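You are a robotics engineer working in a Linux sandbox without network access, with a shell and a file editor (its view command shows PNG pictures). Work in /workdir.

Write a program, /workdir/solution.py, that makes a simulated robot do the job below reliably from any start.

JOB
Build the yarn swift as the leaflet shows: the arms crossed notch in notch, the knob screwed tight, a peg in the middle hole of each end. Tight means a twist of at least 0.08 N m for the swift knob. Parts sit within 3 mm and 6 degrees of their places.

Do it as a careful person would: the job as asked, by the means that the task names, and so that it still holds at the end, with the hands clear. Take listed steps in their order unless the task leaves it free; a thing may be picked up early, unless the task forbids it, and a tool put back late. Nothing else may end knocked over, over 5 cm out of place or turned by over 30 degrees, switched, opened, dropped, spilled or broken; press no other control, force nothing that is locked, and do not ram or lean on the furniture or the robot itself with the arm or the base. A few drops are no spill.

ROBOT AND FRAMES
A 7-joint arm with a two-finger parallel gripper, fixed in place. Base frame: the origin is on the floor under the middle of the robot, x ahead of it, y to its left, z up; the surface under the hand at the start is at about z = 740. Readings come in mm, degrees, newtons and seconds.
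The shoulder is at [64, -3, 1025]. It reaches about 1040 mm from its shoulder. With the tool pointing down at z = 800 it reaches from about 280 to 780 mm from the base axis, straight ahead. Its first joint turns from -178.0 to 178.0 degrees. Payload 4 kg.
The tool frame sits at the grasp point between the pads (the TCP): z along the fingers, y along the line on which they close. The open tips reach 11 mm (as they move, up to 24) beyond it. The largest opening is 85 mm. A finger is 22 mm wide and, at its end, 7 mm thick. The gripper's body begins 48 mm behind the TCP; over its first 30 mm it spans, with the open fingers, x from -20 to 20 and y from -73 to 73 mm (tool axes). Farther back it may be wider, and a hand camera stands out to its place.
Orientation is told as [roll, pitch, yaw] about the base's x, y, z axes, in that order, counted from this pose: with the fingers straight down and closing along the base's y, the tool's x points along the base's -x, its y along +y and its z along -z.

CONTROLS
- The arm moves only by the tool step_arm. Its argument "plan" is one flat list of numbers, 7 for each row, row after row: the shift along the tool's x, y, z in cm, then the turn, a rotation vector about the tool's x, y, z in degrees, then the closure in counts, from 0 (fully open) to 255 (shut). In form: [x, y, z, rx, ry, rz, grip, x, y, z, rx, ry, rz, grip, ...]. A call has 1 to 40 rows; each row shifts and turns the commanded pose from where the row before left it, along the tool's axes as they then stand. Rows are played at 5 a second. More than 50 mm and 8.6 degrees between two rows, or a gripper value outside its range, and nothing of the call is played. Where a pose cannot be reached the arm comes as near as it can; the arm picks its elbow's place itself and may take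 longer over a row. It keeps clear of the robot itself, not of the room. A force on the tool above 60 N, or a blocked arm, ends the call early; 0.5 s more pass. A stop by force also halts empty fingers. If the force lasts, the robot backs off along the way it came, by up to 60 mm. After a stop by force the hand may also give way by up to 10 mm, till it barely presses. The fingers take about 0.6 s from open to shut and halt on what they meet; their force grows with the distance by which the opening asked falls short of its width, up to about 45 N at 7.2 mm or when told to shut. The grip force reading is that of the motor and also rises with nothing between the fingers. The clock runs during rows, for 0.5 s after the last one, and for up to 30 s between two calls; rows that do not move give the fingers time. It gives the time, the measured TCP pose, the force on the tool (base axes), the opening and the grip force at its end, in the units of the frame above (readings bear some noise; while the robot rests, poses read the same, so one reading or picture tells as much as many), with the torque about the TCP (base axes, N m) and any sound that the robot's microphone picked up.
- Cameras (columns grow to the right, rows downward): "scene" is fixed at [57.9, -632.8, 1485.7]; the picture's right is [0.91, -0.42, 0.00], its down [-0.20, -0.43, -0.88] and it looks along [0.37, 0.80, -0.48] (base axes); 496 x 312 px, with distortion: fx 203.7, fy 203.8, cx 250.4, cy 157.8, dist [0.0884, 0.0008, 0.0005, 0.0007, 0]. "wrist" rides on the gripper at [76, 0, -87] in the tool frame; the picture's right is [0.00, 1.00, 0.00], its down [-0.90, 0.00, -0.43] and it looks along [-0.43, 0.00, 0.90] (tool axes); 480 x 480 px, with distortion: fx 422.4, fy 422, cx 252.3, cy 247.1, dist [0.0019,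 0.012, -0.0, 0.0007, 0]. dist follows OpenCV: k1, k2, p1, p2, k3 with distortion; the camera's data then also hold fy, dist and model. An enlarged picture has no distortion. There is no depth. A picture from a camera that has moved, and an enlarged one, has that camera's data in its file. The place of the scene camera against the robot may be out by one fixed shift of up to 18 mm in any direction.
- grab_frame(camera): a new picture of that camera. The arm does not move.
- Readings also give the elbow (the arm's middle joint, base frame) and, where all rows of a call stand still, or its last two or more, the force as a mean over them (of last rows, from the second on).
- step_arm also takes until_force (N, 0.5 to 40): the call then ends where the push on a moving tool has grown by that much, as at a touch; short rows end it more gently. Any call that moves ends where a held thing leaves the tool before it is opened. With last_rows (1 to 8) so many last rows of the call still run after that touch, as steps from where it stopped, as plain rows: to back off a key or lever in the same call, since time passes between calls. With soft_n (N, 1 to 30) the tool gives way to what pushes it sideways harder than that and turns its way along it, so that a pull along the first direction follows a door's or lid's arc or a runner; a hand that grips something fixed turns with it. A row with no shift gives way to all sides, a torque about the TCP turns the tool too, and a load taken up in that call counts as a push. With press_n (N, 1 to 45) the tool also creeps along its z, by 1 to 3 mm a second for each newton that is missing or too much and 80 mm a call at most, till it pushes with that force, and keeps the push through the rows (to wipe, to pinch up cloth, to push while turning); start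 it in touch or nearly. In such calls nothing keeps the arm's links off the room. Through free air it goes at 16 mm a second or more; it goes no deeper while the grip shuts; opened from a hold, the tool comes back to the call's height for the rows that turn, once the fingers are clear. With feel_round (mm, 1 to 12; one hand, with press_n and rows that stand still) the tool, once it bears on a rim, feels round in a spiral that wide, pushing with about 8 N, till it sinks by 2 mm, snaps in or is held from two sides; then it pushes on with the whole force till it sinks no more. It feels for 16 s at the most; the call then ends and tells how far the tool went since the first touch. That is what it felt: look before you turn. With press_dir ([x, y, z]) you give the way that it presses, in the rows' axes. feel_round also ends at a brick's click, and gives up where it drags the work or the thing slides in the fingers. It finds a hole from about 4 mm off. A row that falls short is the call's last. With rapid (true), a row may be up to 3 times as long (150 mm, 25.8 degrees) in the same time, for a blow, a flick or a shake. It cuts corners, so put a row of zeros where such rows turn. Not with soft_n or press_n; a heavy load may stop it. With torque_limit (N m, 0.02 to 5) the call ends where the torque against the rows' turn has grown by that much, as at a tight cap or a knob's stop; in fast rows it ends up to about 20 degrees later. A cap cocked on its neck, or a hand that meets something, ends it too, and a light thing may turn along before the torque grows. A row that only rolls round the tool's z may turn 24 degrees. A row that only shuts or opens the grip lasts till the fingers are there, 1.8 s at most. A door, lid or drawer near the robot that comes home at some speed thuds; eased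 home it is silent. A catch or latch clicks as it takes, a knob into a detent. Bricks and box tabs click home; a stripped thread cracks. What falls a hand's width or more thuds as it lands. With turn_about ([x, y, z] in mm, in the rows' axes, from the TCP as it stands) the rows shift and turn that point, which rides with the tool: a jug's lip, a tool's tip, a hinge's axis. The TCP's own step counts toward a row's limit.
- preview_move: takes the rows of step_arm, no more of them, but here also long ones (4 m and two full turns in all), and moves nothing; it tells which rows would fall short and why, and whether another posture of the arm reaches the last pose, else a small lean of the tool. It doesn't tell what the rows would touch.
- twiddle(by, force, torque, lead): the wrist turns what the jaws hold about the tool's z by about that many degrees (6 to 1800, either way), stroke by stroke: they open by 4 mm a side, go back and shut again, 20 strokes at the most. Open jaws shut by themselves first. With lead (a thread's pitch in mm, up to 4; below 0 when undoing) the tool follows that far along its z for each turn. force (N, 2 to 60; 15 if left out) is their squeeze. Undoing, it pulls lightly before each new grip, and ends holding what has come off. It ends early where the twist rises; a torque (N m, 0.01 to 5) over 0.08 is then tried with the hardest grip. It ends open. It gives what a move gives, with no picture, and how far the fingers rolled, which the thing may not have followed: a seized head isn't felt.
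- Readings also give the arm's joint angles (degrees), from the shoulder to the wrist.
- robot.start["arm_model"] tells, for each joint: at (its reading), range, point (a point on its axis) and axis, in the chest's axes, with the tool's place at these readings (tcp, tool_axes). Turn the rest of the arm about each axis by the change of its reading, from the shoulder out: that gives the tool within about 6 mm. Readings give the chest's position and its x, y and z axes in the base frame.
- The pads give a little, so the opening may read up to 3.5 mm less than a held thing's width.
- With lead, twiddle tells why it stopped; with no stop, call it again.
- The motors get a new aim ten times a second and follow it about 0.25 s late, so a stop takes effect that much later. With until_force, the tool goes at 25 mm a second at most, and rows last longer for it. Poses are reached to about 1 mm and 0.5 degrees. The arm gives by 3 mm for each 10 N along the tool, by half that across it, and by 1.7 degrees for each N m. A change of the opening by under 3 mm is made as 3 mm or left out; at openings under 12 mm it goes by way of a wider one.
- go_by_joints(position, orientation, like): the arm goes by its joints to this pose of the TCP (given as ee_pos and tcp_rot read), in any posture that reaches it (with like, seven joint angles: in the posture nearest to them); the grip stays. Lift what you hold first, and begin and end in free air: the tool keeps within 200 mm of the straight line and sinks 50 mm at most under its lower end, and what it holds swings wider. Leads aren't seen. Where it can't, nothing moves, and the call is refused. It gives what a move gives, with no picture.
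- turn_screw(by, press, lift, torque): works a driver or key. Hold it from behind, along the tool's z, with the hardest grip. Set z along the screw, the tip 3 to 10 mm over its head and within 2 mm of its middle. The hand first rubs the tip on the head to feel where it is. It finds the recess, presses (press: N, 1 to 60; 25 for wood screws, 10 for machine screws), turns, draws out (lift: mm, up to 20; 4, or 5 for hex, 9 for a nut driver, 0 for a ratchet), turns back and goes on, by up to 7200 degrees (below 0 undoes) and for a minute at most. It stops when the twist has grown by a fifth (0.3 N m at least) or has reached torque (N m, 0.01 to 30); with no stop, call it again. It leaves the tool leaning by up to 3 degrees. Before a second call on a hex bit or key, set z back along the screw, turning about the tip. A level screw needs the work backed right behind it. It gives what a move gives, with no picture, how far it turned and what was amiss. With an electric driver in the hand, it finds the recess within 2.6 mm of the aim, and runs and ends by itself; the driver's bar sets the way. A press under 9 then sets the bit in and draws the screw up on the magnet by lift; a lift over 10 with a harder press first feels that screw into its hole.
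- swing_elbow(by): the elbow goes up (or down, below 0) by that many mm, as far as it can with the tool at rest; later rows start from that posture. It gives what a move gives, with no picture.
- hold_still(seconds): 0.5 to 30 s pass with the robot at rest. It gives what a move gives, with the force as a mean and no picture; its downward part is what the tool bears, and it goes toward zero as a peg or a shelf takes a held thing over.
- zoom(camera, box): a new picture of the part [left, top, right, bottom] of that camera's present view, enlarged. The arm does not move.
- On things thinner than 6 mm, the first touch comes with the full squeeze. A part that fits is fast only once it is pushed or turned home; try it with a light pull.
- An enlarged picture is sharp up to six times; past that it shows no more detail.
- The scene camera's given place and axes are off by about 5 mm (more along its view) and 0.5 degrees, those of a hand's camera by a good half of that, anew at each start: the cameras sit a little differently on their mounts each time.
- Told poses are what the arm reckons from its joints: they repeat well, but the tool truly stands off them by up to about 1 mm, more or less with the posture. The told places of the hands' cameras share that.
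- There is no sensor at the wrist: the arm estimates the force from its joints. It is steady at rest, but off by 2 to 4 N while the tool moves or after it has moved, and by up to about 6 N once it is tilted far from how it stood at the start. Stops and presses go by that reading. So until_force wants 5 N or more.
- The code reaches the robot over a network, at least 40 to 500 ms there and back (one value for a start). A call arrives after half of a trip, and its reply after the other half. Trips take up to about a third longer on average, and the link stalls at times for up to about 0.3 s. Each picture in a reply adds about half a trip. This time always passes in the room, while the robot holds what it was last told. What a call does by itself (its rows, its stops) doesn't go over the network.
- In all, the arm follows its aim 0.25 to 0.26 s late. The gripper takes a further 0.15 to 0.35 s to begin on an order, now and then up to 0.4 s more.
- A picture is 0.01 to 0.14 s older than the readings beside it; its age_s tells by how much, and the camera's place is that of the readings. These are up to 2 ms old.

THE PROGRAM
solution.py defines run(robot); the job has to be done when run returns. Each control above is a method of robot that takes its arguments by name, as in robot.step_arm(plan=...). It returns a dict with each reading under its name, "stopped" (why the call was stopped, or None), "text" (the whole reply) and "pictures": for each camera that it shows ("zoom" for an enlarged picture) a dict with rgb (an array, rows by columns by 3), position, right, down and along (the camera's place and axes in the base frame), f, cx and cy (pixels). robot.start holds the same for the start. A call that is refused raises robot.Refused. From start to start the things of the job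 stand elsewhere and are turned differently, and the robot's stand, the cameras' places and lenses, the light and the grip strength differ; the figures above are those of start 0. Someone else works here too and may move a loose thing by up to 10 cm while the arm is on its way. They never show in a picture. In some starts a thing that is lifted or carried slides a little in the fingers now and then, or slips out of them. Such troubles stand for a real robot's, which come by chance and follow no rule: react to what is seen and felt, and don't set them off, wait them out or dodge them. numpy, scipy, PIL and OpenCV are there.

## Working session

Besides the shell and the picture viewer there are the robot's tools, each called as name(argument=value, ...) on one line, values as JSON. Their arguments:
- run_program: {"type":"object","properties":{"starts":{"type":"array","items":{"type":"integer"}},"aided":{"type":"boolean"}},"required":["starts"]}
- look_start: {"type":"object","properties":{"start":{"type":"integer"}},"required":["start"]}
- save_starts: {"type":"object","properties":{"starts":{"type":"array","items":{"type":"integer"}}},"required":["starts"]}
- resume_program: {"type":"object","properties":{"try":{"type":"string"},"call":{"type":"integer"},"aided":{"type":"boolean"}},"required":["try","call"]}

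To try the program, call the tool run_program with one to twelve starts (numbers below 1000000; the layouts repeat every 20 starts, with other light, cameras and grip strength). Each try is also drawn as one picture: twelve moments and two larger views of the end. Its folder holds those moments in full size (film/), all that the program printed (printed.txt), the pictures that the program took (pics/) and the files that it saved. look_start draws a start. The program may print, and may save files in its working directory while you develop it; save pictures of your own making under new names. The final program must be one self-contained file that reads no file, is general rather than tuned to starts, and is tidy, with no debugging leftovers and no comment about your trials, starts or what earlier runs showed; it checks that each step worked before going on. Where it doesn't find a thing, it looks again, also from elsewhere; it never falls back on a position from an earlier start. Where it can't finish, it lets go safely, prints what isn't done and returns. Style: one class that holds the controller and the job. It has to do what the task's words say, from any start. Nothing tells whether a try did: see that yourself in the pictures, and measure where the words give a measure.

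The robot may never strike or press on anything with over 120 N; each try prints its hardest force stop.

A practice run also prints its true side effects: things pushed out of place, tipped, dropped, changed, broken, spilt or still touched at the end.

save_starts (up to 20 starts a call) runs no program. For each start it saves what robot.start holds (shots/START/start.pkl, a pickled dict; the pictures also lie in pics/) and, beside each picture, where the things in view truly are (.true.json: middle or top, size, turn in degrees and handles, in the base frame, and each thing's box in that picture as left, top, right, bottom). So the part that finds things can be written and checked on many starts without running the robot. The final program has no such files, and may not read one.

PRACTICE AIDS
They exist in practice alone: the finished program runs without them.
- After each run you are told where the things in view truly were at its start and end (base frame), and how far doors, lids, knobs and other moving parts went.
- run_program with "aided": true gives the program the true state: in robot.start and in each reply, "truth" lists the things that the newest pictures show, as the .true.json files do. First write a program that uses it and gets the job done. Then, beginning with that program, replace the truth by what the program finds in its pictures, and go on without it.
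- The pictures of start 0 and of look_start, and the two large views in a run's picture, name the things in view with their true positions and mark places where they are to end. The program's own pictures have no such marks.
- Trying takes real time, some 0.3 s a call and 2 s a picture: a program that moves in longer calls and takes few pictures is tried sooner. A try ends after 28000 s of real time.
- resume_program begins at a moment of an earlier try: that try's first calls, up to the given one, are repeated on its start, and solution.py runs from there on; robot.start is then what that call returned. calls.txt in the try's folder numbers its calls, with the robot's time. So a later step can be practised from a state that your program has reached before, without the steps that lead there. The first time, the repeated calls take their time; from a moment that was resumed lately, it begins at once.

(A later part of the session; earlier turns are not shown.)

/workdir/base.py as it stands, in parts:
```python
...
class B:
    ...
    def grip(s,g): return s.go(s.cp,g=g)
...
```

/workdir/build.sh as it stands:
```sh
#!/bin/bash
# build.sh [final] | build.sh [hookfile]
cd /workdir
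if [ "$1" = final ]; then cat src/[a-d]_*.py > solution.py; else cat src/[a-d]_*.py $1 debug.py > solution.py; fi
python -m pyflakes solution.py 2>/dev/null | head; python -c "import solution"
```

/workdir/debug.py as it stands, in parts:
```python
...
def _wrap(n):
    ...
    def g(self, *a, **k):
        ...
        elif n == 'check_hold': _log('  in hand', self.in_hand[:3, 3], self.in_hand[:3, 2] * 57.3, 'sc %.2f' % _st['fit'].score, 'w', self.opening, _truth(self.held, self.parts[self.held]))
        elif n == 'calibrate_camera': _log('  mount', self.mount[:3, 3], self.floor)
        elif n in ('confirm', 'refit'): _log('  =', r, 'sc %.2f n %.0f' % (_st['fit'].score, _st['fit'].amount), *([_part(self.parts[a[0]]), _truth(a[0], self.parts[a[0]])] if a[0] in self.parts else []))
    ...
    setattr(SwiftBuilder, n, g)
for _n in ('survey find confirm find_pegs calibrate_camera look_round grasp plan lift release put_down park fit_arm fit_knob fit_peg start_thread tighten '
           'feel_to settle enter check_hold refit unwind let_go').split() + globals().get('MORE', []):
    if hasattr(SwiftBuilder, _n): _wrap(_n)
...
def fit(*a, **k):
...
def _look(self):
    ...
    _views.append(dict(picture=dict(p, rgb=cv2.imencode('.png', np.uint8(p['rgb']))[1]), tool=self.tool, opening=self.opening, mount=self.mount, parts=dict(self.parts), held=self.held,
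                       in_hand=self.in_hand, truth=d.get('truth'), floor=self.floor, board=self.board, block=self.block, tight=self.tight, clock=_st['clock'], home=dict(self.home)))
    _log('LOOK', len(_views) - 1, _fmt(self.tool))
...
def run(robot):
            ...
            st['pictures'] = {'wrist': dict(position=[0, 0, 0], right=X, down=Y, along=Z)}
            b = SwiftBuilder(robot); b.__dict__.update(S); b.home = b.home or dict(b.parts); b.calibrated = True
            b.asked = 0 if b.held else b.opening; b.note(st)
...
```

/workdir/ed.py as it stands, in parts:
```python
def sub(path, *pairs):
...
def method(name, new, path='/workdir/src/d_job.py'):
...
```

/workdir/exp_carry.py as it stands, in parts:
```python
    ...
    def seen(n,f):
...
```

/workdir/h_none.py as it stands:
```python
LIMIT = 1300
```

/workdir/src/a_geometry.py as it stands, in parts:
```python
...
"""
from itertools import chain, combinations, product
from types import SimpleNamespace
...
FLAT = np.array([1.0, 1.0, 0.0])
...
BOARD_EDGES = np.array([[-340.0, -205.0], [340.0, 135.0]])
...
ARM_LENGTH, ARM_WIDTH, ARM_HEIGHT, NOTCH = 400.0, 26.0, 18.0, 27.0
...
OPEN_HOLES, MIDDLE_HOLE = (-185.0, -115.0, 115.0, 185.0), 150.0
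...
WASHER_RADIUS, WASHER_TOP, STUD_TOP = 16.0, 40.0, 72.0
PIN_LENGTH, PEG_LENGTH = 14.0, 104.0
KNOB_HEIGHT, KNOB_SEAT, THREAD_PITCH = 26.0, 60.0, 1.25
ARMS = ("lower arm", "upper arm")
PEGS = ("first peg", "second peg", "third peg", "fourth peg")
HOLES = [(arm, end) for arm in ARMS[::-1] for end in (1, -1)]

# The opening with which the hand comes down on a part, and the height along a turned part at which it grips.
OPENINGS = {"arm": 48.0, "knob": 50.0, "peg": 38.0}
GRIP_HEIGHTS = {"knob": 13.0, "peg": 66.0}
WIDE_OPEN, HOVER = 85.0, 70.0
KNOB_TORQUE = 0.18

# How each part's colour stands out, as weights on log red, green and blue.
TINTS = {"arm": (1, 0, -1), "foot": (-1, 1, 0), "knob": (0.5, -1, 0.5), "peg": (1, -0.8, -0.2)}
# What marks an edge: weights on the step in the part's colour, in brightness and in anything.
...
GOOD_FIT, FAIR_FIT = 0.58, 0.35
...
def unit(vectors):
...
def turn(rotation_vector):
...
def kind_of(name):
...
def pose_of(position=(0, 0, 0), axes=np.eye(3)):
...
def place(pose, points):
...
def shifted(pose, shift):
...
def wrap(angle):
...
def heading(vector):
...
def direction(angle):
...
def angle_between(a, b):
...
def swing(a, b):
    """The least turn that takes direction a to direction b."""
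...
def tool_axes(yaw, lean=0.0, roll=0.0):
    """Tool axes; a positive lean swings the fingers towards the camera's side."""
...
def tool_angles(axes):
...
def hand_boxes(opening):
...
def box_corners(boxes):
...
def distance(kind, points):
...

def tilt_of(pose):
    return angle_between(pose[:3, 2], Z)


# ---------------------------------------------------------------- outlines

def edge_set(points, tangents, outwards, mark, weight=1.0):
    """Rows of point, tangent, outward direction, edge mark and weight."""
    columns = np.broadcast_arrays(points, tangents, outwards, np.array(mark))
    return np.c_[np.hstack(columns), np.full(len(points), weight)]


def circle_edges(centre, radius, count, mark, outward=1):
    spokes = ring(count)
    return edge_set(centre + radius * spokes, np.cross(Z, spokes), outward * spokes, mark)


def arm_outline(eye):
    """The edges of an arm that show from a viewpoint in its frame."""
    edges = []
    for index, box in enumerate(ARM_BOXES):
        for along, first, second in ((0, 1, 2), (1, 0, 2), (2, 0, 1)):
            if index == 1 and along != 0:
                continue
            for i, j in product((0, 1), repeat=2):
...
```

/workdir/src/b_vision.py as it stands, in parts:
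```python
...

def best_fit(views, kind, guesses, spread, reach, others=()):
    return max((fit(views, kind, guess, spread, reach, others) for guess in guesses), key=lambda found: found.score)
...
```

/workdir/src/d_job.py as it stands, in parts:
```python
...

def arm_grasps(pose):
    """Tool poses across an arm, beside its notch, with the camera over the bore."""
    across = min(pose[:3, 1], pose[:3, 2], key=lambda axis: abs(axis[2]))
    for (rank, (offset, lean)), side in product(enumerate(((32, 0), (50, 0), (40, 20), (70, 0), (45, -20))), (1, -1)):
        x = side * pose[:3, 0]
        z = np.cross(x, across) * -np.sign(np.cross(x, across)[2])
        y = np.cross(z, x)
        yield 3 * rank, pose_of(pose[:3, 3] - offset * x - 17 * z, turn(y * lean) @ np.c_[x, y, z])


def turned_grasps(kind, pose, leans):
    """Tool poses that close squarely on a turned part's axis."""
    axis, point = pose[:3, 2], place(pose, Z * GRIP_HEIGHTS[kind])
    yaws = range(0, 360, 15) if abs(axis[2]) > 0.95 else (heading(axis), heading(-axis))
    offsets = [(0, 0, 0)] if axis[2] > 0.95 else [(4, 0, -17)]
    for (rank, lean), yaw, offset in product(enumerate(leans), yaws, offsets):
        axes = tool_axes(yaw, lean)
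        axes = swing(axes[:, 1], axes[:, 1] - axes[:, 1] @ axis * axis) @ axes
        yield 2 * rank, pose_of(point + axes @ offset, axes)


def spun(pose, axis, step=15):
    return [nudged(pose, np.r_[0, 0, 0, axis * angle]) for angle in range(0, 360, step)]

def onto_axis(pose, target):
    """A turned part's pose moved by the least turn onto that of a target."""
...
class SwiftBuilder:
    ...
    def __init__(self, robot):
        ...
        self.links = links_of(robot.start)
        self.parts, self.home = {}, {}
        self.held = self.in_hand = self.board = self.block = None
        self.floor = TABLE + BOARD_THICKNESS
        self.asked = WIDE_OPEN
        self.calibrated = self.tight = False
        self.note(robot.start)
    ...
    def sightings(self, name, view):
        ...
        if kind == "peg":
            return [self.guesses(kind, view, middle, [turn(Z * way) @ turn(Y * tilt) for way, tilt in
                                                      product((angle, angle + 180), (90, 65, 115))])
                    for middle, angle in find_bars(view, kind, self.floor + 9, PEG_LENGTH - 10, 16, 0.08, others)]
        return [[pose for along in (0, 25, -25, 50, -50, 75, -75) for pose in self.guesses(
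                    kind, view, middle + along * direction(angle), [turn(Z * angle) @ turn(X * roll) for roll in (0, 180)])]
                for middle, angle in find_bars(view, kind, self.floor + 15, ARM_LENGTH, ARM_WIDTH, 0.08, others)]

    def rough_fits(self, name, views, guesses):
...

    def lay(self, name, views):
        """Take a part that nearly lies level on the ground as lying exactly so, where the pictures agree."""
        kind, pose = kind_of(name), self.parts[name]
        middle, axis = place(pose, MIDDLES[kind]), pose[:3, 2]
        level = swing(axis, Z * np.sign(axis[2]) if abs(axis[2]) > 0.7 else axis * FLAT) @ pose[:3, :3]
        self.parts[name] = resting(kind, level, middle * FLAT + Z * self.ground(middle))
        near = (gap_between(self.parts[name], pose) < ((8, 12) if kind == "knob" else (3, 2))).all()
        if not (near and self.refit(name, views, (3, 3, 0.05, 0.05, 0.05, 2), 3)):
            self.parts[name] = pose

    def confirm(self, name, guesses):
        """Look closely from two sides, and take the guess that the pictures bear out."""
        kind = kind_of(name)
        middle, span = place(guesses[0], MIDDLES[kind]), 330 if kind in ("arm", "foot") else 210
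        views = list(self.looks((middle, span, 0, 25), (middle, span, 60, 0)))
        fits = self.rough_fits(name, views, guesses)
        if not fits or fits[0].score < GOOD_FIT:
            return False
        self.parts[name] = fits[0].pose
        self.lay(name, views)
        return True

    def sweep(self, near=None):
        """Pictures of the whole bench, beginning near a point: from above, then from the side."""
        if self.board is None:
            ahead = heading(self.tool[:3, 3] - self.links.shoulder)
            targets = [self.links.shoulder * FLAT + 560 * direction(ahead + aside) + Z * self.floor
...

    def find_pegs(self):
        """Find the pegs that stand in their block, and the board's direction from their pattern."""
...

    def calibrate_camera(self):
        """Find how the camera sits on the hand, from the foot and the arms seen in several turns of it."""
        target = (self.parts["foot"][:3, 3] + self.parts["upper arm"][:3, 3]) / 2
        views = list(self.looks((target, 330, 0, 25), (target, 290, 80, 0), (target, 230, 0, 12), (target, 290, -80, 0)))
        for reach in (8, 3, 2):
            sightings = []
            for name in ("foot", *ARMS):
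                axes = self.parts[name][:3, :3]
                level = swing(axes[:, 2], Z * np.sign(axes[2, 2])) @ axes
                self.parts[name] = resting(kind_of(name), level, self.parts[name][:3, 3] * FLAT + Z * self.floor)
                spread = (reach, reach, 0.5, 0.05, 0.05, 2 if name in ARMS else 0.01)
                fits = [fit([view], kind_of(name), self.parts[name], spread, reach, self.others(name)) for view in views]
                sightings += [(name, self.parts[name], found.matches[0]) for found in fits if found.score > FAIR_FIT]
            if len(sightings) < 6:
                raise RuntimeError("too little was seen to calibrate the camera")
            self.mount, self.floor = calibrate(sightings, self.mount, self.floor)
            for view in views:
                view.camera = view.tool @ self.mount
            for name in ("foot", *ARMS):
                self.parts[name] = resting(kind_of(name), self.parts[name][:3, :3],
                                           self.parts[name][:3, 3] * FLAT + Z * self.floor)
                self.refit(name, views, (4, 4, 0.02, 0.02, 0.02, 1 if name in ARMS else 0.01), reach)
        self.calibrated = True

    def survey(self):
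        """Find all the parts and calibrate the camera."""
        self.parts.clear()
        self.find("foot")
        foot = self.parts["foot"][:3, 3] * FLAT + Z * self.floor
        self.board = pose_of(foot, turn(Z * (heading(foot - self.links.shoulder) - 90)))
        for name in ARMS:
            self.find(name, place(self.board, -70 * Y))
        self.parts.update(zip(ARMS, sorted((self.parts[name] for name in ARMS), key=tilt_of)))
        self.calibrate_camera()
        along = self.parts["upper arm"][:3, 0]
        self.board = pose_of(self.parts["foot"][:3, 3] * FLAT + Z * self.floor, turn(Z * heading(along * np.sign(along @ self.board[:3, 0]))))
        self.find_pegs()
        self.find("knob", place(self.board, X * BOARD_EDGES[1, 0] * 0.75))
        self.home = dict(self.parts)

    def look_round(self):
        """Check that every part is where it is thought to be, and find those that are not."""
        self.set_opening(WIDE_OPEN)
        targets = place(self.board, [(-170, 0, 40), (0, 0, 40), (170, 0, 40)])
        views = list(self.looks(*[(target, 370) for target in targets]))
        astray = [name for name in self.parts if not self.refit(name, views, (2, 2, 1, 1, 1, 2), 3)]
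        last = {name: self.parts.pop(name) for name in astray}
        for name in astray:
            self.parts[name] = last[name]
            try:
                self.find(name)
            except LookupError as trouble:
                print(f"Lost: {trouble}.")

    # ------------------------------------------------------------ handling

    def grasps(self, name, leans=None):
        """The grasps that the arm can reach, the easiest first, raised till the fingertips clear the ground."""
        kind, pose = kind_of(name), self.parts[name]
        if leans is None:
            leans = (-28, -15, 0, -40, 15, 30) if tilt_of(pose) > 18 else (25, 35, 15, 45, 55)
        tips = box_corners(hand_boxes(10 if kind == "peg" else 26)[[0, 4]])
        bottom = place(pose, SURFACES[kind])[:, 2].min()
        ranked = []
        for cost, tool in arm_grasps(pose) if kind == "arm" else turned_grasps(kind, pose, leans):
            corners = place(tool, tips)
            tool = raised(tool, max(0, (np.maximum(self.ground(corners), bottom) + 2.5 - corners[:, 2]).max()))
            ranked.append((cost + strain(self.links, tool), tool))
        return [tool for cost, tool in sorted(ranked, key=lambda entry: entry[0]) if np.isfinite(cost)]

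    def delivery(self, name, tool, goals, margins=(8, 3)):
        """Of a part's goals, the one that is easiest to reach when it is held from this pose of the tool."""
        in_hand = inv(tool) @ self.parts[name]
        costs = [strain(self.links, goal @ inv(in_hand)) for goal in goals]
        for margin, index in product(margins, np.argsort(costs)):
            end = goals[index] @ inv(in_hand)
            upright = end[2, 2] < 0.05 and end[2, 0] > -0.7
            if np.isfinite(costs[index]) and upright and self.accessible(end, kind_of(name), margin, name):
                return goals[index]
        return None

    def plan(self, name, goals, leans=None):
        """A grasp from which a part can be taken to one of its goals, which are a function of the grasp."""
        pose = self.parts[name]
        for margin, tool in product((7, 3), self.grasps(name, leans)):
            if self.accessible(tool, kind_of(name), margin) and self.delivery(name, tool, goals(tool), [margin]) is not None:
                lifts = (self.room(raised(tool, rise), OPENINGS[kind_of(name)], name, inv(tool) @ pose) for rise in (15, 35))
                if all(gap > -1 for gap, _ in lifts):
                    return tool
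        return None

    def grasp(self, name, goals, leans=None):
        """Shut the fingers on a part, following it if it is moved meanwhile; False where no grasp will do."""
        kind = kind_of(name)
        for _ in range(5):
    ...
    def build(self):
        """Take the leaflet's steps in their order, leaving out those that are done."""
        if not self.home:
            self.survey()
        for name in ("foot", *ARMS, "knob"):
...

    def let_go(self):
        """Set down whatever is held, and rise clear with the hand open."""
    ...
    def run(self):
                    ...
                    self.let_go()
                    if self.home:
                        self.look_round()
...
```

```bash
cd /workdir && python - <<'E'
from ed import *
A='/workdir/src/a_geometry.py'; B='/workdir/src/b_vision.py'
sub(A,'''def tilt_of(pose):
    return angle_between(pose[:3, 2], Z)
''','''def tilt_of(pose):
    return angle_between(pose[:3, 2], Z)


def lookalikes(kind, pose):
    """A pose, and the others in which the part has much the same outline."""
    middle = pose_of(MIDDLES[kind])
    angles = {"foot": (0,), "arm": (0, 180, 90, 270)}.get(kind, (0, 180))
    return [pose @ middle @ pose_of(axes=turn(X * angle)) @ inv(middle) for angle in angles]


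def levelled(kind, pose, ground):
    """The nearest pose in which a part rests on level ground of this height."""
    axis = pose[:3, 2]
    axes = swing(axis, Z * np.sign(axis[2]) if abs(axis[2]) > 0.7 else axis * FLAT) @ pose[:3, :3]
    if kind == "arm":
        axes = swing(axes[:, 0], axes[:, 0] * FLAT) @ axes
    return resting(kind, axes, place(pose, MIDDLES[kind]) * FLAT + Z * ground)


def gap_of(kind, pose, other_kind, other):
    """Roughly how far apart two parts are."""
    return distance(kind, place(inv(pose) @ other, SURFACES[other_kind])).min()
''', '''# The opening with which the hand comes down on a part, and the height along a turned part at which it grips.
OPENINGS = {"arm": 48.0, "knob": 50.0, "peg": 38.0}
GRIP_HEIGHTS = {"knob": 13.0, "peg": 66.0}
''','''# The opening with which the hand comes down on a part, and the heights along a turned part at which it may grip.
OPENINGS = {"arm": 48.0, "knob": 50.0, "peg": 38.0}
GRIP_HEIGHTS = {"knob": (13.0,), "peg": (66.0, 78.0, 45.0)}
''')
method('best_fit','',B)
method('turned_grasps','''
def turned_grasps(kind, pose, leans):
    """Tool poses that close squarely on a turned part's axis, each with a cost."""
    axis = pose[:3, 2]
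    yaws = range(0, 360, 15) if abs(axis[2]) > 0.95 else (heading(axis), heading(-axis))
    offset = (0, 0, 0) if axis[2] > 0.95 else (4, 0, -17)
    heights = GRIP_HEIGHTS[kind][:1 if axis[2] > 0.95 else None]
    for (rank, (height, lean)), yaw in product(enumerate(product(heights, leans)), yaws):
        axes = tool_axes(yaw, lean)
        axes = swing(axes[:, 1], axes[:, 1] - axes[:, 1] @ axis * axis) @ axes
        yield 2 * rank, pose_of(place(pose, Z * height) + axes @ offset, axes)
''')
sub(J,'''def onto_axis(''','''def orbited(pose, centre, angle):
    """The pose turned about the upright line through a point."""
    return pose_of(centre, turn(Z * angle)) @ pose_of(-centre) @ pose


def onto_axis(''')
method('refit','''
    def refit(self, name, views, spread, reach, guesses=()):
        """Correct a part's pose from pictures, trying other guesses too; False where they do not show it."""
        found = max((fit(views, kind_of(name), guess, spread, reach, self.others(name))
                     for guess in (self.parts[name], *guesses)), key=lambda found: found.score * (found.amount > 12))
        if found.score > GOOD_FIT and found.amount > 12:
            self.parts[name] = found.pose
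            return True
        return False
''')
sub(J,'''            return [self.guesses(kind, view, middle, [turn(Z * way) @ turn(Y * tilt) for way, tilt in
                                                      product((angle, angle + 180), (90, 65, 115))])
                    for middle, angle in find_bars(view, kind, self.floor + 9, PEG_LENGTH - 10, 16, 0.08, others)]
        return [[pose for along in (0, 25, -25, 50, -50, 75, -75) for pose in self.guesses(
                    kind, view, middle + along * direction(angle), [turn(Z * angle) @ turn(X * roll) for roll in (0, 180)])]
                for middle, angle in find_bars(view, kind, self.floor + 15, ARM_LENGTH, ARM_WIDTH, 0.08, others)]
''','''            turns = [turn(Z * way) @ turn(Y * tilt) for way, tilt in product((0, 180), (90, 65, 115))]
            lying = [self.guesses(kind, view, middle, turn(Z * angle) @ turns)
                     for middle, angle in find_bars(view, kind, self.floor + 9, PEG_LENGTH - 10, 16, 0.08, others)]
            return lying + [[pose_of(head - Z * PEG_LENGTH)]
                            for head in find_heads([view], *field_of(view, self.floor + PEG_LENGTH))]
        turns = [turn(X * roll) for roll in (0, 180, 90)]
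        return [[pose for along in (0, 25, -25, 50, -50, 75, -75)
                 for pose in self.guesses(kind, view, middle + along * direction(angle), turn(Z * angle) @ turns)]
                for middle, angle in find_bars(view, kind, self.floor + 15, ARM_LENGTH, ARM_WIDTH, 0.08, others)]
''')
method('lay','''
    def lay(self, name, views):
        """Take a part that nearly lies level on the ground as lying exactly so, where the pictures agree."""
        kind, pose = kind_of(name), self.parts[name]
        self.parts[name] = levelled(kind, pose, self.ground(place(pose, MIDDLES[kind])))
        near = (gap_between(self.parts[name], pose) < ((8, 12) if kind == "knob" else (3, 2))).all()
        if not (near and self.refit(name, views, (3, 3, 0.05, 0.05, 0.05, 2), 3)):
            self.parts[name] = pose
''')
method('confirm','''
    def confirm(self, name, guesses):
        """Look closely, from two sides once the camera is calibrated, and take the guess that fits best."""
        kind = kind_of(name)
        middle, span = place(guesses[0], MIDDLES[kind]), 330 if kind in ("arm", "foot") else 210
        views = list(self.looks(*[(middle, span, 0, 25), (middle, span, 60, 0)][:1 + self.calibrated]))
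        fits = self.rough_fits(name, views, guesses)
        if fits:
            fits += self.rough_fits(name, views, lookalikes(kind, fits[0].pose))
        best = max(fits, key=lambda found: found.score, default=None)
        if best is None or best.score < GOOD_FIT:
            return False
        self.parts[name] = best.pose
        self.lay(name, views)
        return True
''')
method('calibrate_camera','''
    def calibrate_camera(self):
        """Find how the camera sits on the hand, from the foot and the arms seen in several turns of it."""
        target = (self.parts["foot"][:3, 3] + self.parts["upper arm"][:3, 3]) / 2
        views = list(self.looks((target, 330, 0, 25), (target, 290, 80, 0), (target, 230, 0, 12), (target, 290, -80, 0)))
        for reach in (8, 3, 2):
            sightings = []
            for name in ("foot", *ARMS):
                kind = kind_of(name)
                self.parts[name] = levelled(kind, self.parts[name], self.floor)
                spread = (reach, reach, 0.5, 0.05, 0.05, 2 if name in ARMS else 0.01)
                fits = [fit([view], kind, self.parts[name], spread, reach, self.others(name)) for view in views]
                sightings += [(name, self.parts[name], found.matches[0]) for found in fits if found.score > FAIR_FIT]
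            if len(sightings) < 6:
                raise RuntimeError("too little was seen to calibrate the camera")
            self.mount, self.floor = calibrate(sightings, self.mount, self.floor)
            for view in views:
                view.camera = view.tool @ self.mount
            for name in ("foot", *ARMS):
                kind = kind_of(name)
                self.parts[name], *others = [levelled(kind, pose, self.floor) for pose in lookalikes(kind, self.parts[name])]
                self.refit(name, views, (4, 4, 0.02, 0.02, 0.02, 1 if name in ARMS else 0.01), max(reach, 5), others)
        self.calibrated = True
''')
method('survey','''
    def survey(self):
        """Find all the parts and calibrate the camera."""
        self.parts.clear()
        self.find("foot")
        foot = self.parts["foot"][:3, 3] * FLAT + Z * self.floor
        self.board = pose_of(foot, turn(Z * (heading(foot - self.links.shoulder) - 90)))
        for name in ARMS:
            self.find(name, place(self.board, -70 * Y))
        self.calibrate_camera()
        self.parts.update(zip(ARMS, sorted((self.parts[name] for name in ARMS), key=tilt_of)))
        along = self.parts["upper arm"][:3, 0]
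        self.board = pose_of(self.parts["foot"][:3, 3] * FLAT + Z * self.floor,
                             turn(Z * heading(along * np.sign(along @ self.board[:3, 0]))))
        self.find_pegs()
        self.find("knob", place(self.board, X * BOARD_EDGES[1, 0] * 0.75))
        self.surveyed = True
''')
method('look_round','''
    def look_round(self):
        """Check that every part is where it is thought to be, and no higher, and find those that are not."""
        self.set_opening(WIDE_OPEN)
        views = list(self.looks(*[(place(self.board, (x, 0, 40)), 370) for x in (-170, 0, 170)]))
        astray = {name: pose for name, pose in list(self.parts.items())
                  if not self.refit(name, views, (2, 2, 1, 1, 1, 2), 3, [raised(pose, 7), raised(pose, 14)])}
        for name in astray:
            del self.parts[name]
        for name, pose in astray.items():
            self.parts[name] = pose
            try:
                self.find(name)
            except LookupError as trouble:
                print(f"Going on, though {trouble}.")
''')
sub(J,'''        self.parts, self.home = {}, {}
''','''        self.parts = {}
''','self.calibrated = self.tight = False','self.calibrated = self.surveyed = self.tight = False',
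'        if not self.home:\n','        if not self.surveyed:\n','if self.home:','if self.surveyed:')
E
sed -i "s/b.home = b.home or dict(b.parts); b.calibrated = True/b.surveyed = b.calibrated = True/; s/, home=dict(self.home)//" debug.py; grep -n 'home' src/*.py debug.py
```

```text
(no output)
```

```bash
cd /workdir && python - <<'E'
from ed import *
A='/workdir/src/a_geometry.py'
s=open(J).read()
i=s.index('    # ------------------------------------------------------------ handling')
s=s[:i]+'''    # ------------------------------------------------------------ handling

    def supposing(self, parts):
        """A copy to plan with, which takes the parts to be elsewhere."""
        twin = copy(self)
        twin.parts = parts
        return twin

    def top_side(self, name):
        """The direction of that side of a part which belongs on top."""
        return self.parts[name][:3, 2] * (-1 if name == "upper arm" else 1)

    def grasps(self, name):
        """The grasps that the arm can reach, the easiest first, raised till the fingertips clear the ground."""
        kind, pose = kind_of(name), self.parts[name]
        tips = box_corners(hand_boxes(10 if kind == "peg" else 26)[[0, 4]])
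        bottom = place(pose, SURFACES[kind])[:, 2].min()
        ranked = []
        for cost, tool in arm_grasps(pose) if kind == "arm" else turned_grasps(kind, pose):
            corners = place(tool, tips)
            tool = raised(tool, max(0, (np.maximum(self.ground(corners), bottom) + 2.5 - corners[:, 2]).max()))
            ranked.append((cost + strain(self.links, tool), tool))
        return [tool for cost, tool in sorted(ranked, key=lambda entry: entry[0]) if np.isfinite(cost)]

    def delivery(self, name, tool, goals, margins=(8, 3)):
        """Of a part's goals, the one that is easiest to reach when it is held from this pose of the tool."""
        ends = [goal @ inv(self.parts[name]) @ tool for goal in goals]
        costs = [strain(self.links, end) if end[2, 2] < 0.05 and end[2, 0] > -0.7 else np.inf for end in ends]
        for margin, index in product(margins, np.argsort(costs)):
            if np.isfinite(costs[index]) and self.accessible(ends[index], kind_of(name), margin, name):
                return goals[index]
        return None

    def plan(self, name, goals):
        """A grasp from which a part can be taken to one of its goals, which depend on its name and the grasp."""
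        kind = kind_of(name)
        for margin, tool in product((7, 3), self.grasps(name)):
            if self.accessible(tool, kind, margin) and self.delivery(name, tool, goals(name, tool), [margin]) is not None:
                gaps = [self.room(raised(tool, rise), OPENINGS[kind], name, inv(tool) @ self.parts[name])[0]
                        for rise in (0, 15, 30, 45)]
                if min(gaps) > min(gaps[0], 0) - 3:
                    return tool
        return None

    def grasp(self, name, goals):
        """Shut the fingers on a part, following it if it is moved meanwhile; False where no grasp will do."""
        kind = kind_of(name)
        for _ in range(5):
            tool = self.plan(name, goals)
            if tool is None:
                return False
            in_hand = inv(tool) @ self.parts[name]
            self.set_opening(OPENINGS[kind])
            self.travel(raised(tool, HOVER))
            if self.still_there(name, self.look()):
                goal = self.parts[name] @ inv(in_hand)
                if self.feel_to(raised(goal, 6)) and self.still_there(name, self.look()):
                    self.settle(self.parts[name] @ inv(in_hand), (3,))
                    self.set_opening(0)
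                    if self.opening > 12:
                        self.held, self.in_hand = name, inv(self.tool) @ self.parts[name]
                        return True
                    self.set_opening(OPENINGS[kind])
                self.rise(tool[2, 3] + HOVER - self.tool[2, 3])
            self.set_opening(WIDE_OPEN)
            self.find(name)
        raise RuntimeError(f"the {name} could not be gripped")

    def lift(self):
        name, start = self.held, self.aim
        if not self.feel_to(raised(start, 25), limit=10):
            self.move(start, 5)
            self.release()
            raise RuntimeError(f"the {name} is caught")
        self.check_hold(self.look())

    def release(self, back=0):
        """Open the fingers, a little at first, draw them back and up, and look."""
        name, self.held = self.held, None
        self.set_opening(self.opening + 5)
        self.set_opening(OPENINGS[kind_of(name)])
        if back:
            self.move(self.aim @ pose_of(-back * Z), 8)
        self.rise(HOVER - back)
        return self.look()

    def free_spots(self, name, axes):
        """Poses for a part on the board, in easy reach and clear of the other parts and of the cross to be."""
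        kind = kind_of(name)
        spots = product((0, 50, -30), (-115, -145, -170)) if kind == "arm" else product((105, -105, 150, -150), (-70, 75))
        poses = [resting(kind, axes, spot) for spot in place(self.board, [(x, y, 0.3) for x, y in spots])
                 if norm((spot - self.links.shoulder) * FLAT) < self.links.lengths[:2].sum() - 45]
        return [pose for pose in poses if all(gap_of(kind, pose, *other) > 20 for other in self.others(name))]

    def parkings(self, name, tool):
        """Goals on the board that bring a part the right way up, or as near to it as one grasp can."""
        kind, pose, top = kind_of(name), self.parts[name], self.top_side(name)
        wrong = angle_between(top, Z)
        if kind != "arm":
            axes = (turn(tool[:3, 1] * 90) if kind == "knob" and wrong > 125 else swing(top, Z)) @ pose[:3, :3]
            return [orbited(spot, place(spot, MIDDLES[kind]), angle)
                    for spot in self.free_spots(name, axes) for angle in range(0, 360, 30)]
        # An arm that is not the right way up is set on its edge, leaning so far that it tips on.
        rolls = [0] if wrong < 45 else [68, -68] if wrong > 135 else [np.copysign(50, np.cross(top, Z) @ pose[:3, 0])]
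        level = turn(Z * -self.skew(name)) @ levelled(kind, pose, 0)[:3, :3]
        spots = [spot for roll in rolls for spot in self.free_spots(name, level @ turn(X * roll))]
        return [raised(spot, max(0, 2 - self.room(spot @ inv(pose) @ tool, OPENINGS[kind], name)[1])) for spot in spots]

    def put_down(self):
        """Set the held part down on a free spot of the board."""
        name = self.held
        goal = self.delivery(name, self.tool, self.parkings(name, self.tool))
        if goal is None:
            raise RuntimeError(f"there is no place for the {name}")
        self.travel(raised(goal @ inv(self.in_hand), 35))
        self.check_hold(self.look())
        goal = onto_axis(self.parts[name], goal) @ inv(self.in_hand)
        if self.feel_to(raised(goal, 3), 3, 6):
            self.settle(goal, again=1)
        view = self.release(30)
        if self.refit(name, [view], (3, 3, 1, 2, 2, 2), 4) and angle_between(self.top_side(name), Z) < 5:
            self.lay(name, [view])
        else:
            self.find(name)

    def park(self, name):
        """Move a part to a free spot; False where no grasp will do."""
        if not self.grasp(name, self.parkings):
            return False
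        self.lift()
        self.put_down()
        return True

    def uncover(self, name):
        """Move the loose part, or turn the cross, that keeps the hand from a part."""
        fixed = [name, "foot", *self.cross()] + ["knob"] * self.tight
        for other, pose in list(self.parts.items()):
            if other not in fixed and gap_of(kind_of(name), self.parts[name], kind_of(other), pose) < 100:
                rest = {key: value for key, value in self.parts.items() if key != other}
                twin = self.supposing(rest)
                if twin.plan(name, twin.parkings) is not None and self.park(other):
                    return
        for angle in (20, -20, 32, -32, 45, -45) if self.cross() else ():
            twin = self.supposing(self.turned_cross(angle))
            if twin.plan(name, twin.parkings) is not None and self.turn_cross(angle):
                return
        raise LookupError(f"the {name} is out of the hand's reach")

    def take(self, name, goals):
        """Grasp a part so that it can be brought to one of its goals, first righting or uncovering it if need be."""
        def workable(_, tool):
            (x, y, z), (least, most) = self.top_side(name) @ tool[:3, :3], WORKING_LEANS[kind_of(name)]
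            return goals() if abs(y) < 0.1 and least < np.degrees(np.arctan2(x, -z)) < most else []

        for _ in range(8):
            if self.grasp(name, workable):
                return
            if not self.park(name):
                self.uncover(name)
        raise RuntimeError(f"the {name} cannot be held as it must")

    def fetch(self, name, goals):
        """Pick a part up, and tell the goal to bring it to."""
        self.take(name, goals)
        self.lift()
        goal = self.delivery(name, self.tool, goals())
        if goal is None:
            raise RuntimeError(f"the {name} cannot be brought to its place")
        return goal

    # ------------------------------------------------------------ the swift

    def seat(self, name):
        """Where an arm or the knob belongs: centred on the part under it."""
        if name == "knob":
            return pose_of(self.parts["foot"][:3, 3] * FLAT + Z * (self.floor + KNOB_SEAT))
        if name == "lower arm":
            under, axes = self.parts["foot"], self.board[:3, :3]
        else:
            under = self.parts["lower arm"]
            axes = turn(Z * (heading(under[:3, 0]) + 90)) @ turn(X * 180)
        return pose_of(under[:3, 3] * FLAT + Z * (self.floor + WASHER_TOP + ARM_HEIGHT / 2), axes)

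    def seated(self, name):
        if not {name, "foot", "lower arm"} <= self.parts.keys():
            return False
        pose, seat = self.parts[name], self.seat(name)
        crossed = name != "upper arm" or self.seated("lower arm") and abs(pose[:3, 0] @ seat[:3, 1]) < 0.1
        return norm(pose[:3, 3] - seat[:3, 3]) < 3 and angle_between(pose[:3, 2], seat[:3, 2]) < 6 and crossed

    def skew(self, name):
        """How far an arm is turned from the board's direction."""
        return wrap(2 * (heading(self.parts[name][:3, 0]) - heading(self.board[:3, 0]))) / 2

    def hole(self, arm, end):
        """Where a peg belongs in a middle hole."""
        up = self.top_side(arm)
        return pose_of(place(self.parts[arm], X * end * MIDDLE_HOLE) + up * (ARM_HEIGHT / 2 - PIN_LENGTH), swing(Z, up))

    def peg_in(self, arm, end):
        """The peg that stands in a middle hole, if there is one."""
        if not self.seated(arm):
            return None
        hole = self.hole(arm, end)
        return next((name for name in PEGS if name in self.parts and norm(self.parts[name][:3, 3] - hole[:3, 3]) < 5
                     and angle_between(self.parts[name][:3, 2], hole[:3, 2]) < 6), None)

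    def cross(self):
        """The parts that turn together round the stud."""
        return [arm for arm in ARMS if self.seated(arm)] + list(filter(None, (self.peg_in(*hole) for hole in HOLES)))

    def turned_cross(self, angle):
        """Where all the parts would be with the cross turned by an angle."""
        centre = self.parts["foot"][:3, 3]
        return {**self.parts, **{name: orbited(self.parts[name], centre, angle) for name in self.cross()}}

    def turn_cross(self, angle):
        """Lead the cross round between loosely open fingers; False where there is no room for that."""
        before, members, centre = self.parts, self.cross(), self.parts["foot"][:3, 3]
        loose = [(kind_of(name), pose) for name, pose in before.items() if name not in ("foot", *members)
                 and norm((pose[:3, 3] - centre) * FLAT) > 5]
        arms = [name for name in members if name in ARMS]
        stages = [self.supposing(self.turned_cross(share * angle)) for share in np.linspace(0, 1, 7)]
        gaps = [min((gap_of("arm", stage.parts[arm], *other) for arm, other in product(arms, loose)), default=100)
                for stage in stages]
        if min(gaps) < min(gaps[0], 4) - 1:
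            return False
        choices = [(arm, pose_of(place(before[arm], 85 * end * X) + 17 * Z, tool_axes(heading(before[arm][:3, 0]) + yaw)))
                   for arm, end, yaw in product(arms, (1, -1), (0, 180))]
        for arm, tool in sorted(choices, key=lambda choice: strain(self.links, choice[1])):
            arc = [orbited(tool, centre, step) for step in np.linspace(0, angle + np.copysign(1.3, angle), 3 + int(abs(angle)))]
            if passable(self.links, arc) and all(stage.accessible(orbited(tool, centre, share * angle), "arm", 5)
                                                 for share, stage in zip(np.linspace(0, 1, 7), stages)):
                break
        else:
            return False
        self.set_opening(OPENINGS["arm"])
        self.travel(raised(tool, HOVER))
        if not self.feel_to(tool):
            raise RuntimeError(f"something is in the way beside the {arm}")
        self.set_opening(ARM_WIDTH + 4)
        self.follow([self.aim] + arc, until_force=10)
        self.set_opening(OPENINGS["arm"])
        self.rise(HOVER)
        self.parts = self.turned_cross(angle)
        if not self.refit(arm, [self.look()], (0.5, 0.5, 0.05, 1, 1, 3), 8):
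            raise RuntimeError("the cross did not turn as it should")
        self.parts = self.supposing(before).turned_cross(wrap(heading(self.parts[arm][:3, 0]) - heading(before[arm][:3, 0])))
        return True

    # ------------------------------------------------------------ the job

    def make_way(self):
        """Move the knob aside if the cross would cover it."""
        reach = np.abs(place(inv(self.seat("lower arm")), self.parts["knob"][:3, 3])[:2])
        if reach.min() < 55 and reach.max() < ARM_LENGTH / 2 + 50:
            self.park("knob")

    def sight_stud(self):
        """Measure the held part and the stud, with whatever is on it, from just beside it."""
        view = self.look()
        self.check_hold(view)
        for name in ("foot", *[arm for arm in ARMS if arm != self.held and self.seated(arm)]):
            if not self.refit(name, [view], (1.5, 1.5, 0.02, 0.02, 0.02, 0.01 if name == "foot" else 1), 3):
                raise RuntimeError(f"the {name} is not where it was")

    def fit_arm(self, name):
        """Put an arm on the stud: the lower one along the board, the upper one across it, notch in notch."""
        def goals():
            return spun(self.seat(name), Z, 180)

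        def seating(rise):
            return raised(min(goals(), key=lambda goal: gap_between(goal, chosen)[1]) @ inv(self.in_hand), rise)

        chosen, stud = self.fetch(name, goals), STUD_TOP - WASHER_TOP
        for aside in (0 * X, 0 * X, X, -X, Y, -Y):
            beside = 45 * seating(0)[:3, 1] * FLAT
            self.travel(shifted(seating(stud + 20), beside * np.sign(beside @ (self.tool - seating(0))[:3, 3])))
            self.sight_stud()
            self.travel(seating(stud + 16))
            self.settle(shifted(seating(stud + 2), aside), (5, 2.5))
            if self.feel_to(shifted(seating(ARM_HEIGHT / 2 + 3), aside), 1.5, 6):
                break
            self.move(seating(stud + 20), 5)
        else:
            raise RuntimeError(f"the {name} does not go on the stud")
        # An arm that catches on the rounded edges of the notch slides home as the fingers open.
        self.feel_to(seating(0.3), 1.5, 6)
        view = self.release()
        guesses = [raised(self.tool @ self.in_hand, self.seat(name)[2, 3] - self.tool[2, 3] + self.in_hand[2, 3] + rise)
                   for rise in (0, ARM_HEIGHT / 2)]
        if not (self.refit(name, [view], (1.5, 1.5, 2, 1, 1, 1.5), 3, guesses) and self.seated(name)):
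            raise RuntimeError(f"the {name} does not sit on the stud")
        self.parts[name] = onto_axis(self.parts[name], self.seat(name))
        self.refit(name, [view], (1, 1, 0.02, 0.02, 0.02, 1), 2)

    def roll(self, angle, **options):
        return self.follow([self.aim @ pose_of(axes=turn(Z * share * angle))
                            for share in np.linspace(0, 1, 2 + abs(angle) // 12)], **options)

    def start_thread(self):
        """Bring the held knob onto the stud, turn it back and then forward; False where its thread does not take."""
        axes = tool_axes(heading(self.links.shoulder - self.seat("knob")[:3, 3]) + 30)

        def seating(rise):
            return pose_of(self.seat("knob")[:3, 3] + Z * rise - axes @ self.in_hand[:3, 3], axes)

        stud = STUD_TOP - KNOB_SEAT
        self.travel(shifted(seating(stud + 25), -45 * axes[:, 0]))
        self.sight_stud()
        if angle_between(self.in_hand[:3, 2], -Z) > 2.5 or norm(self.in_hand[:2, 3]) > 1.5:
            return False
        self.travel(seating(stud + 16))
        self.settle(seating(stud + 2), (5, 2.5))
        self.feel_to(seating(stud - 4), 1, 6)
        self.follow([self.aim] * 3, press_n=4)
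        self.roll(-120, press_n=4)
        self.roll(280, press_n=4)
        return self.tool[2, 3] < seating(stud - 3.5)[2, 3] or not self.feel_to(raised(self.aim, 25), 2)

    def tighten(self):
        """Screw the knob down till the twist rises, centring the hand on it between the turns."""
        self.held = None
        for _ in range(8):
            left = self.parts["knob"][2, 3] - self.seat("knob")[2, 3]
            angle = float(np.clip(left / THREAD_PITCH * 360 + 180, 360, 720))
            stopped = self.note(self.robot.twiddle(by=angle, force=15, torque=KNOB_TORQUE, lead=THREAD_PITCH))
            self.set_opening(OPENINGS["knob"])
            if not self.refit("knob", [self.look()], (0.3, 0.3, 3, 0.1, 0.1, 0.01), 3):
                break
            if stopped and "torque" in stopped and self.seated("knob"):
                self.tight = True
                break
            self.settle(pose_of(self.parts["knob"][:3, 3] + Z * KNOB_HEIGHT, tool_axes(tool_angles(self.tool[:3, :3])[0])))
        self.rise(HOVER)
        if not self.tight:
            raise RuntimeError("the knob did not come tight")

    def fit_knob(self):
        """Start the knob on the thread, unless it is on it already, and tighten it."""
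        def goals():
            return spun(onto_axis(self.parts["knob"], self.seat("knob")), Z, 90)

        for _ in range(5):
            offset = (self.parts["knob"] - self.seat("knob"))[:3, 3]
            if norm(offset * FLAT) < 3 and offset[2] < STUD_TOP - KNOB_SEAT - 3:
                self.parts["knob"] = raised(self.seat("knob"), offset[2])
                self.take("knob", goals)
                return self.tighten()
            self.fetch("knob", goals)
            if self.start_thread():
                return self.tighten()
            self.put_down()
        raise RuntimeError("the knob does not go on the stud")

    def spare_peg(self):
        """A peg that is in no hole yet: one that stands if there is one, and the nearest to the foot."""
        spare = [name for name in PEGS if name not in self.cross()]
        if not self.parts.keys() & spare:
            self.find(spare[0])
        return min(self.parts.keys() & spare, key=lambda name: (
            tilt_of(self.parts[name]) > 18, norm((self.parts[name] - self.parts["foot"])[:2, 3])))

    def fit_peg(self, arm, end):
        """Stand a peg in a middle hole. One that misses tips the cross too lightly to feel, so look half way."""
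        def goals():
            hole = self.hole(arm, end)
            return spun(onto_axis(self.parts[name], hole), hole[:3, 2])

        def seating(rise):
            hole = self.hole(arm, end)
            return shifted(onto_axis(wanted @ self.in_hand, hole) @ inv(self.in_hand), hole[:3, 2] * rise)

        def measure(spread, reach):
            view = self.look()
            self.check_hold(view)
            return self.refit(arm, [view], spread, reach)

        name = self.spare_peg()
        wanted = self.fetch(name, goals) @ inv(self.in_hand)
        for _ in range(4):
            self.travel(shifted(seating(PIN_LENGTH + 35), 35 * unit(-seating(0)[:3, 2] * FLAT)))
            if not measure((0.5, 0.5, 0.05, 2, 2, 3), 8):
                raise RuntimeError(f"the {arm} is not where it was")
            self.travel(seating(PIN_LENGTH + 16))
            self.settle(seating(PIN_LENGTH + 1), (5, 2.5), 5)
            before, clear = self.hole(arm, end), seating(PIN_LENGTH + 3)
            if (self.feel_to(seating(PIN_LENGTH - 7), 1.5, 6) and measure((0.3, 0.3, 0.05, 1.5, 1.5, 1), 4)
                    and gap_between(self.hole(arm, end), before)[0] < 3):
                break
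            self.move(clear, 0.5)
            self.rise(20)
        else:
            raise RuntimeError(f"the {name} does not go into its hole")
        self.settle(seating(0.3), (5, 2.5), 1)
        view = self.release()
        self.refit(arm, [view], (0.3, 0.3, 0.05, 2, 2, 2), 5)
        if not self.refit(name, [view], (2, 2, 3, 2, 2, 0.01), 4) or self.peg_in(arm, end) != name:
            raise RuntimeError(f"the {name} does not stand in its hole")

    def square_cross(self):
        """Turn the cross back to the board's direction if it has been spun."""
        for _ in range(4):
            skew = self.skew("lower arm")
            if abs(skew) < SKEW_LIMIT or not self.turn_cross(np.clip(-skew, -45, 45)):
                return

    def undone(self):
        """What the job still lacks, by what was last seen."""
        lacks = [f"the {name} is not on the stud" for name in ARMS if not self.seated(name)]
        if not (self.tight and self.seated("knob")):
            lacks.append("the knob is not tight")
        if self.seated("lower arm") and abs(self.skew("lower arm")) > SKEW_LIMIT + 1:
            lacks.append("the cross stands askew")
        empty = sum(not self.peg_in(*hole) for hole in HOLES)
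        return lacks + [f"no peg stands in {empty} of the middle holes"] * (empty > 0)

    def build(self):
        """Take the leaflet's steps in their order, leaving out those that are done."""
        if not self.surveyed:
            self.survey()
        for name in ("foot", *ARMS, "knob"):
            if name not in self.parts:
                self.find(name)
        if not self.seated("lower arm"):
            self.make_way()
        for name in ARMS:
            if not self.seated(name):
                self.fit_arm(name)
        if not (self.tight and self.seated("knob")):
            self.fit_knob()
        for hole in HOLES:
            if not self.peg_in(*hole):
                self.fit_peg(*hole)
        self.square_cross()
        self.look_round()

'''+s[s.index('    def let_go(self):'):]
open(J,'w').write(s)
method('turned_grasps','''
def turned_grasps(kind, pose):
    """Tool poses that close squarely on a turned part's axis, each with a cost."""
    axis = pose[:3, 2]
    yaws = range(0, 360, 15) if abs(axis[2]) > 0.95 else (heading(axis), heading(-axis))
    if axis[2] > 0.95:
        offset, heights, leans = (0, 0, 0), GRIP_HEIGHTS[kind][:1], (25, 35, 15, 45, 0) if kind == "peg" else (0, 20, 35)
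    else:
        offset, heights, leans = (4, 0, -17), GRIP_HEIGHTS[kind], (-28, -15, 0, -40, 15, 30, 50)
    for (rank, (height, lean)), yaw in product(enumerate(product(heights, leans)), yaws):
        axes = tool_axes(yaw, lean)
        axes = swing(axes[:, 1], axes[:, 1] - axes[:, 1] @ axis * axis) @ axes
        yield 2 * rank, pose_of(place(pose, Z * height) + axes @ offset, axes)
''')
sub(A,'WIDE_OPEN, HOVER = 85.0, 70.0\nKNOB_TORQUE = 0.18\n','''WIDE_OPEN, HOVER = 85.0, 70.0
# How far the hand may lean on a part that it fits, so that the camera sees the part's place.
WORKING_LEANS = {"arm": (-22, 22), "knob": (-2, 2), "peg": (10, 47)}
KNOB_TORQUE, SKEW_LIMIT = 0.18, 3.0
''','from itertools import','from copy import copy\nfrom itertools import')
sub(J,'''            return lying + [[pose_of(head - Z * PEG_LENGTH)]
                            for head in find_heads([view], *field_of(view, self.floor + PEG_LENGTH))]
''','''            heads = find_heads([view], *field_of(view, self.floor + PEG_LENGTH))
            holes = [self.hole(arm, end) for arm, end in HOLES if self.seated(arm)]
            return lying + [[pose_of(head - Z * PEG_LENGTH)] for head in heads] + [holes]
''','''        return [[pose for along in (0, 25, -25, 50, -50, 75, -75)
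                 for pose in self.guesses(kind, view, middle + along * direction(angle), turn(Z * angle) @ turns)]
                for middle, angle in find_bars(view, kind, self.floor + 15, ARM_LENGTH, ARM_WIDTH, 0.08, others)]
''','''        lying = [[pose for along in (0, 25, -25, 50, -50, 75, -75)
                  for pose in self.guesses(kind, view, middle + along * direction(angle), turn(Z * angle) @ turns)]
                 for middle, angle in find_bars(view, kind, self.floor + 15, ARM_LENGTH, ARM_WIDTH, 0.08, others)]
        return lying + ([spun(self.seat("lower arm"), Z, 6)[:30]] if self.surveyed and "foot" in self.parts else [])
''','''        self.parts.update(zip(ARMS, sorted((self.parts[name] for name in ARMS), key=tilt_of)))
''','''        self.sort_arms()
''','''        self.surveyed = True
''','''        self.surveyed = True
        for name in PEGS:
            if name not in self.parts:
                self.seek(name)
''','''            try:
                self.find(name)
            except LookupError as trouble:
                print(f"Going on, though {trouble}.")
''','''            self.seek(name)
        self.sort_arms()
''','''    def find_pegs(self):''','''    def seek(self, name):
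        """Find a part that is not needed just now."""
        try:
            self.find(name)
        except LookupError as trouble:
            print(f"Going on, though {trouble}.")

    def sort_arms(self):
        """The arms are alike: the lower one is that whose notch looks up."""
        if set(ARMS) <= self.parts.keys():
            poses = [self.parts[name] for name in ARMS]
            self.parts.update(zip(ARMS, sorted(poses, key=lambda pose: (round(tilt_of(pose) / 90), -pose[2, 3]))))

    def find_pegs(self):''',
'''        guesses = [raised(self.tool @ self.in_hand, self.seat(name)[2, 3] - self.tool[2, 3] + self.in_hand[2, 3] + rise)
                   for rise in (0, ARM_HEIGHT / 2)]
''','''        guesses = [raised(onto_axis(self.parts[name], self.seat(name)), rise) for rise in (0, ARM_HEIGHT / 2)]
''')
method('arm_grasps','''
def arm_grasps(pose):
    """Tool poses across an arm, beside its notch and with the camera over the bore, each with a cost."""
    across = min(pose[:3, 1], pose[:3, 2], key=lambda axis: abs(axis[2]))
    depth = 17 if abs(pose[2, 2]) > 0.7 else 25
    for (rank, (offset, lean)), side in product(enumerate(((32, 0), (50, 0), (40, 20), (70, 0), (45, -20))), (1, -1)):
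        x = side * pose[:3, 0]
        z = np.cross(x, across) * -np.sign(np.cross(x, across)[2])
        y = np.cross(z, x)
        yield 3 * rank, pose_of(pose[:3, 3] - offset * x - depth * z, turn(y * lean) @ np.c_[x, y, z])
''')
E
sed -i "s/'feel_to settle enter check_hold/'uncover turn_cross take feel_to settle check_hold/" debug.py; ./build.sh h_none.py
```

```text
(no output)
```

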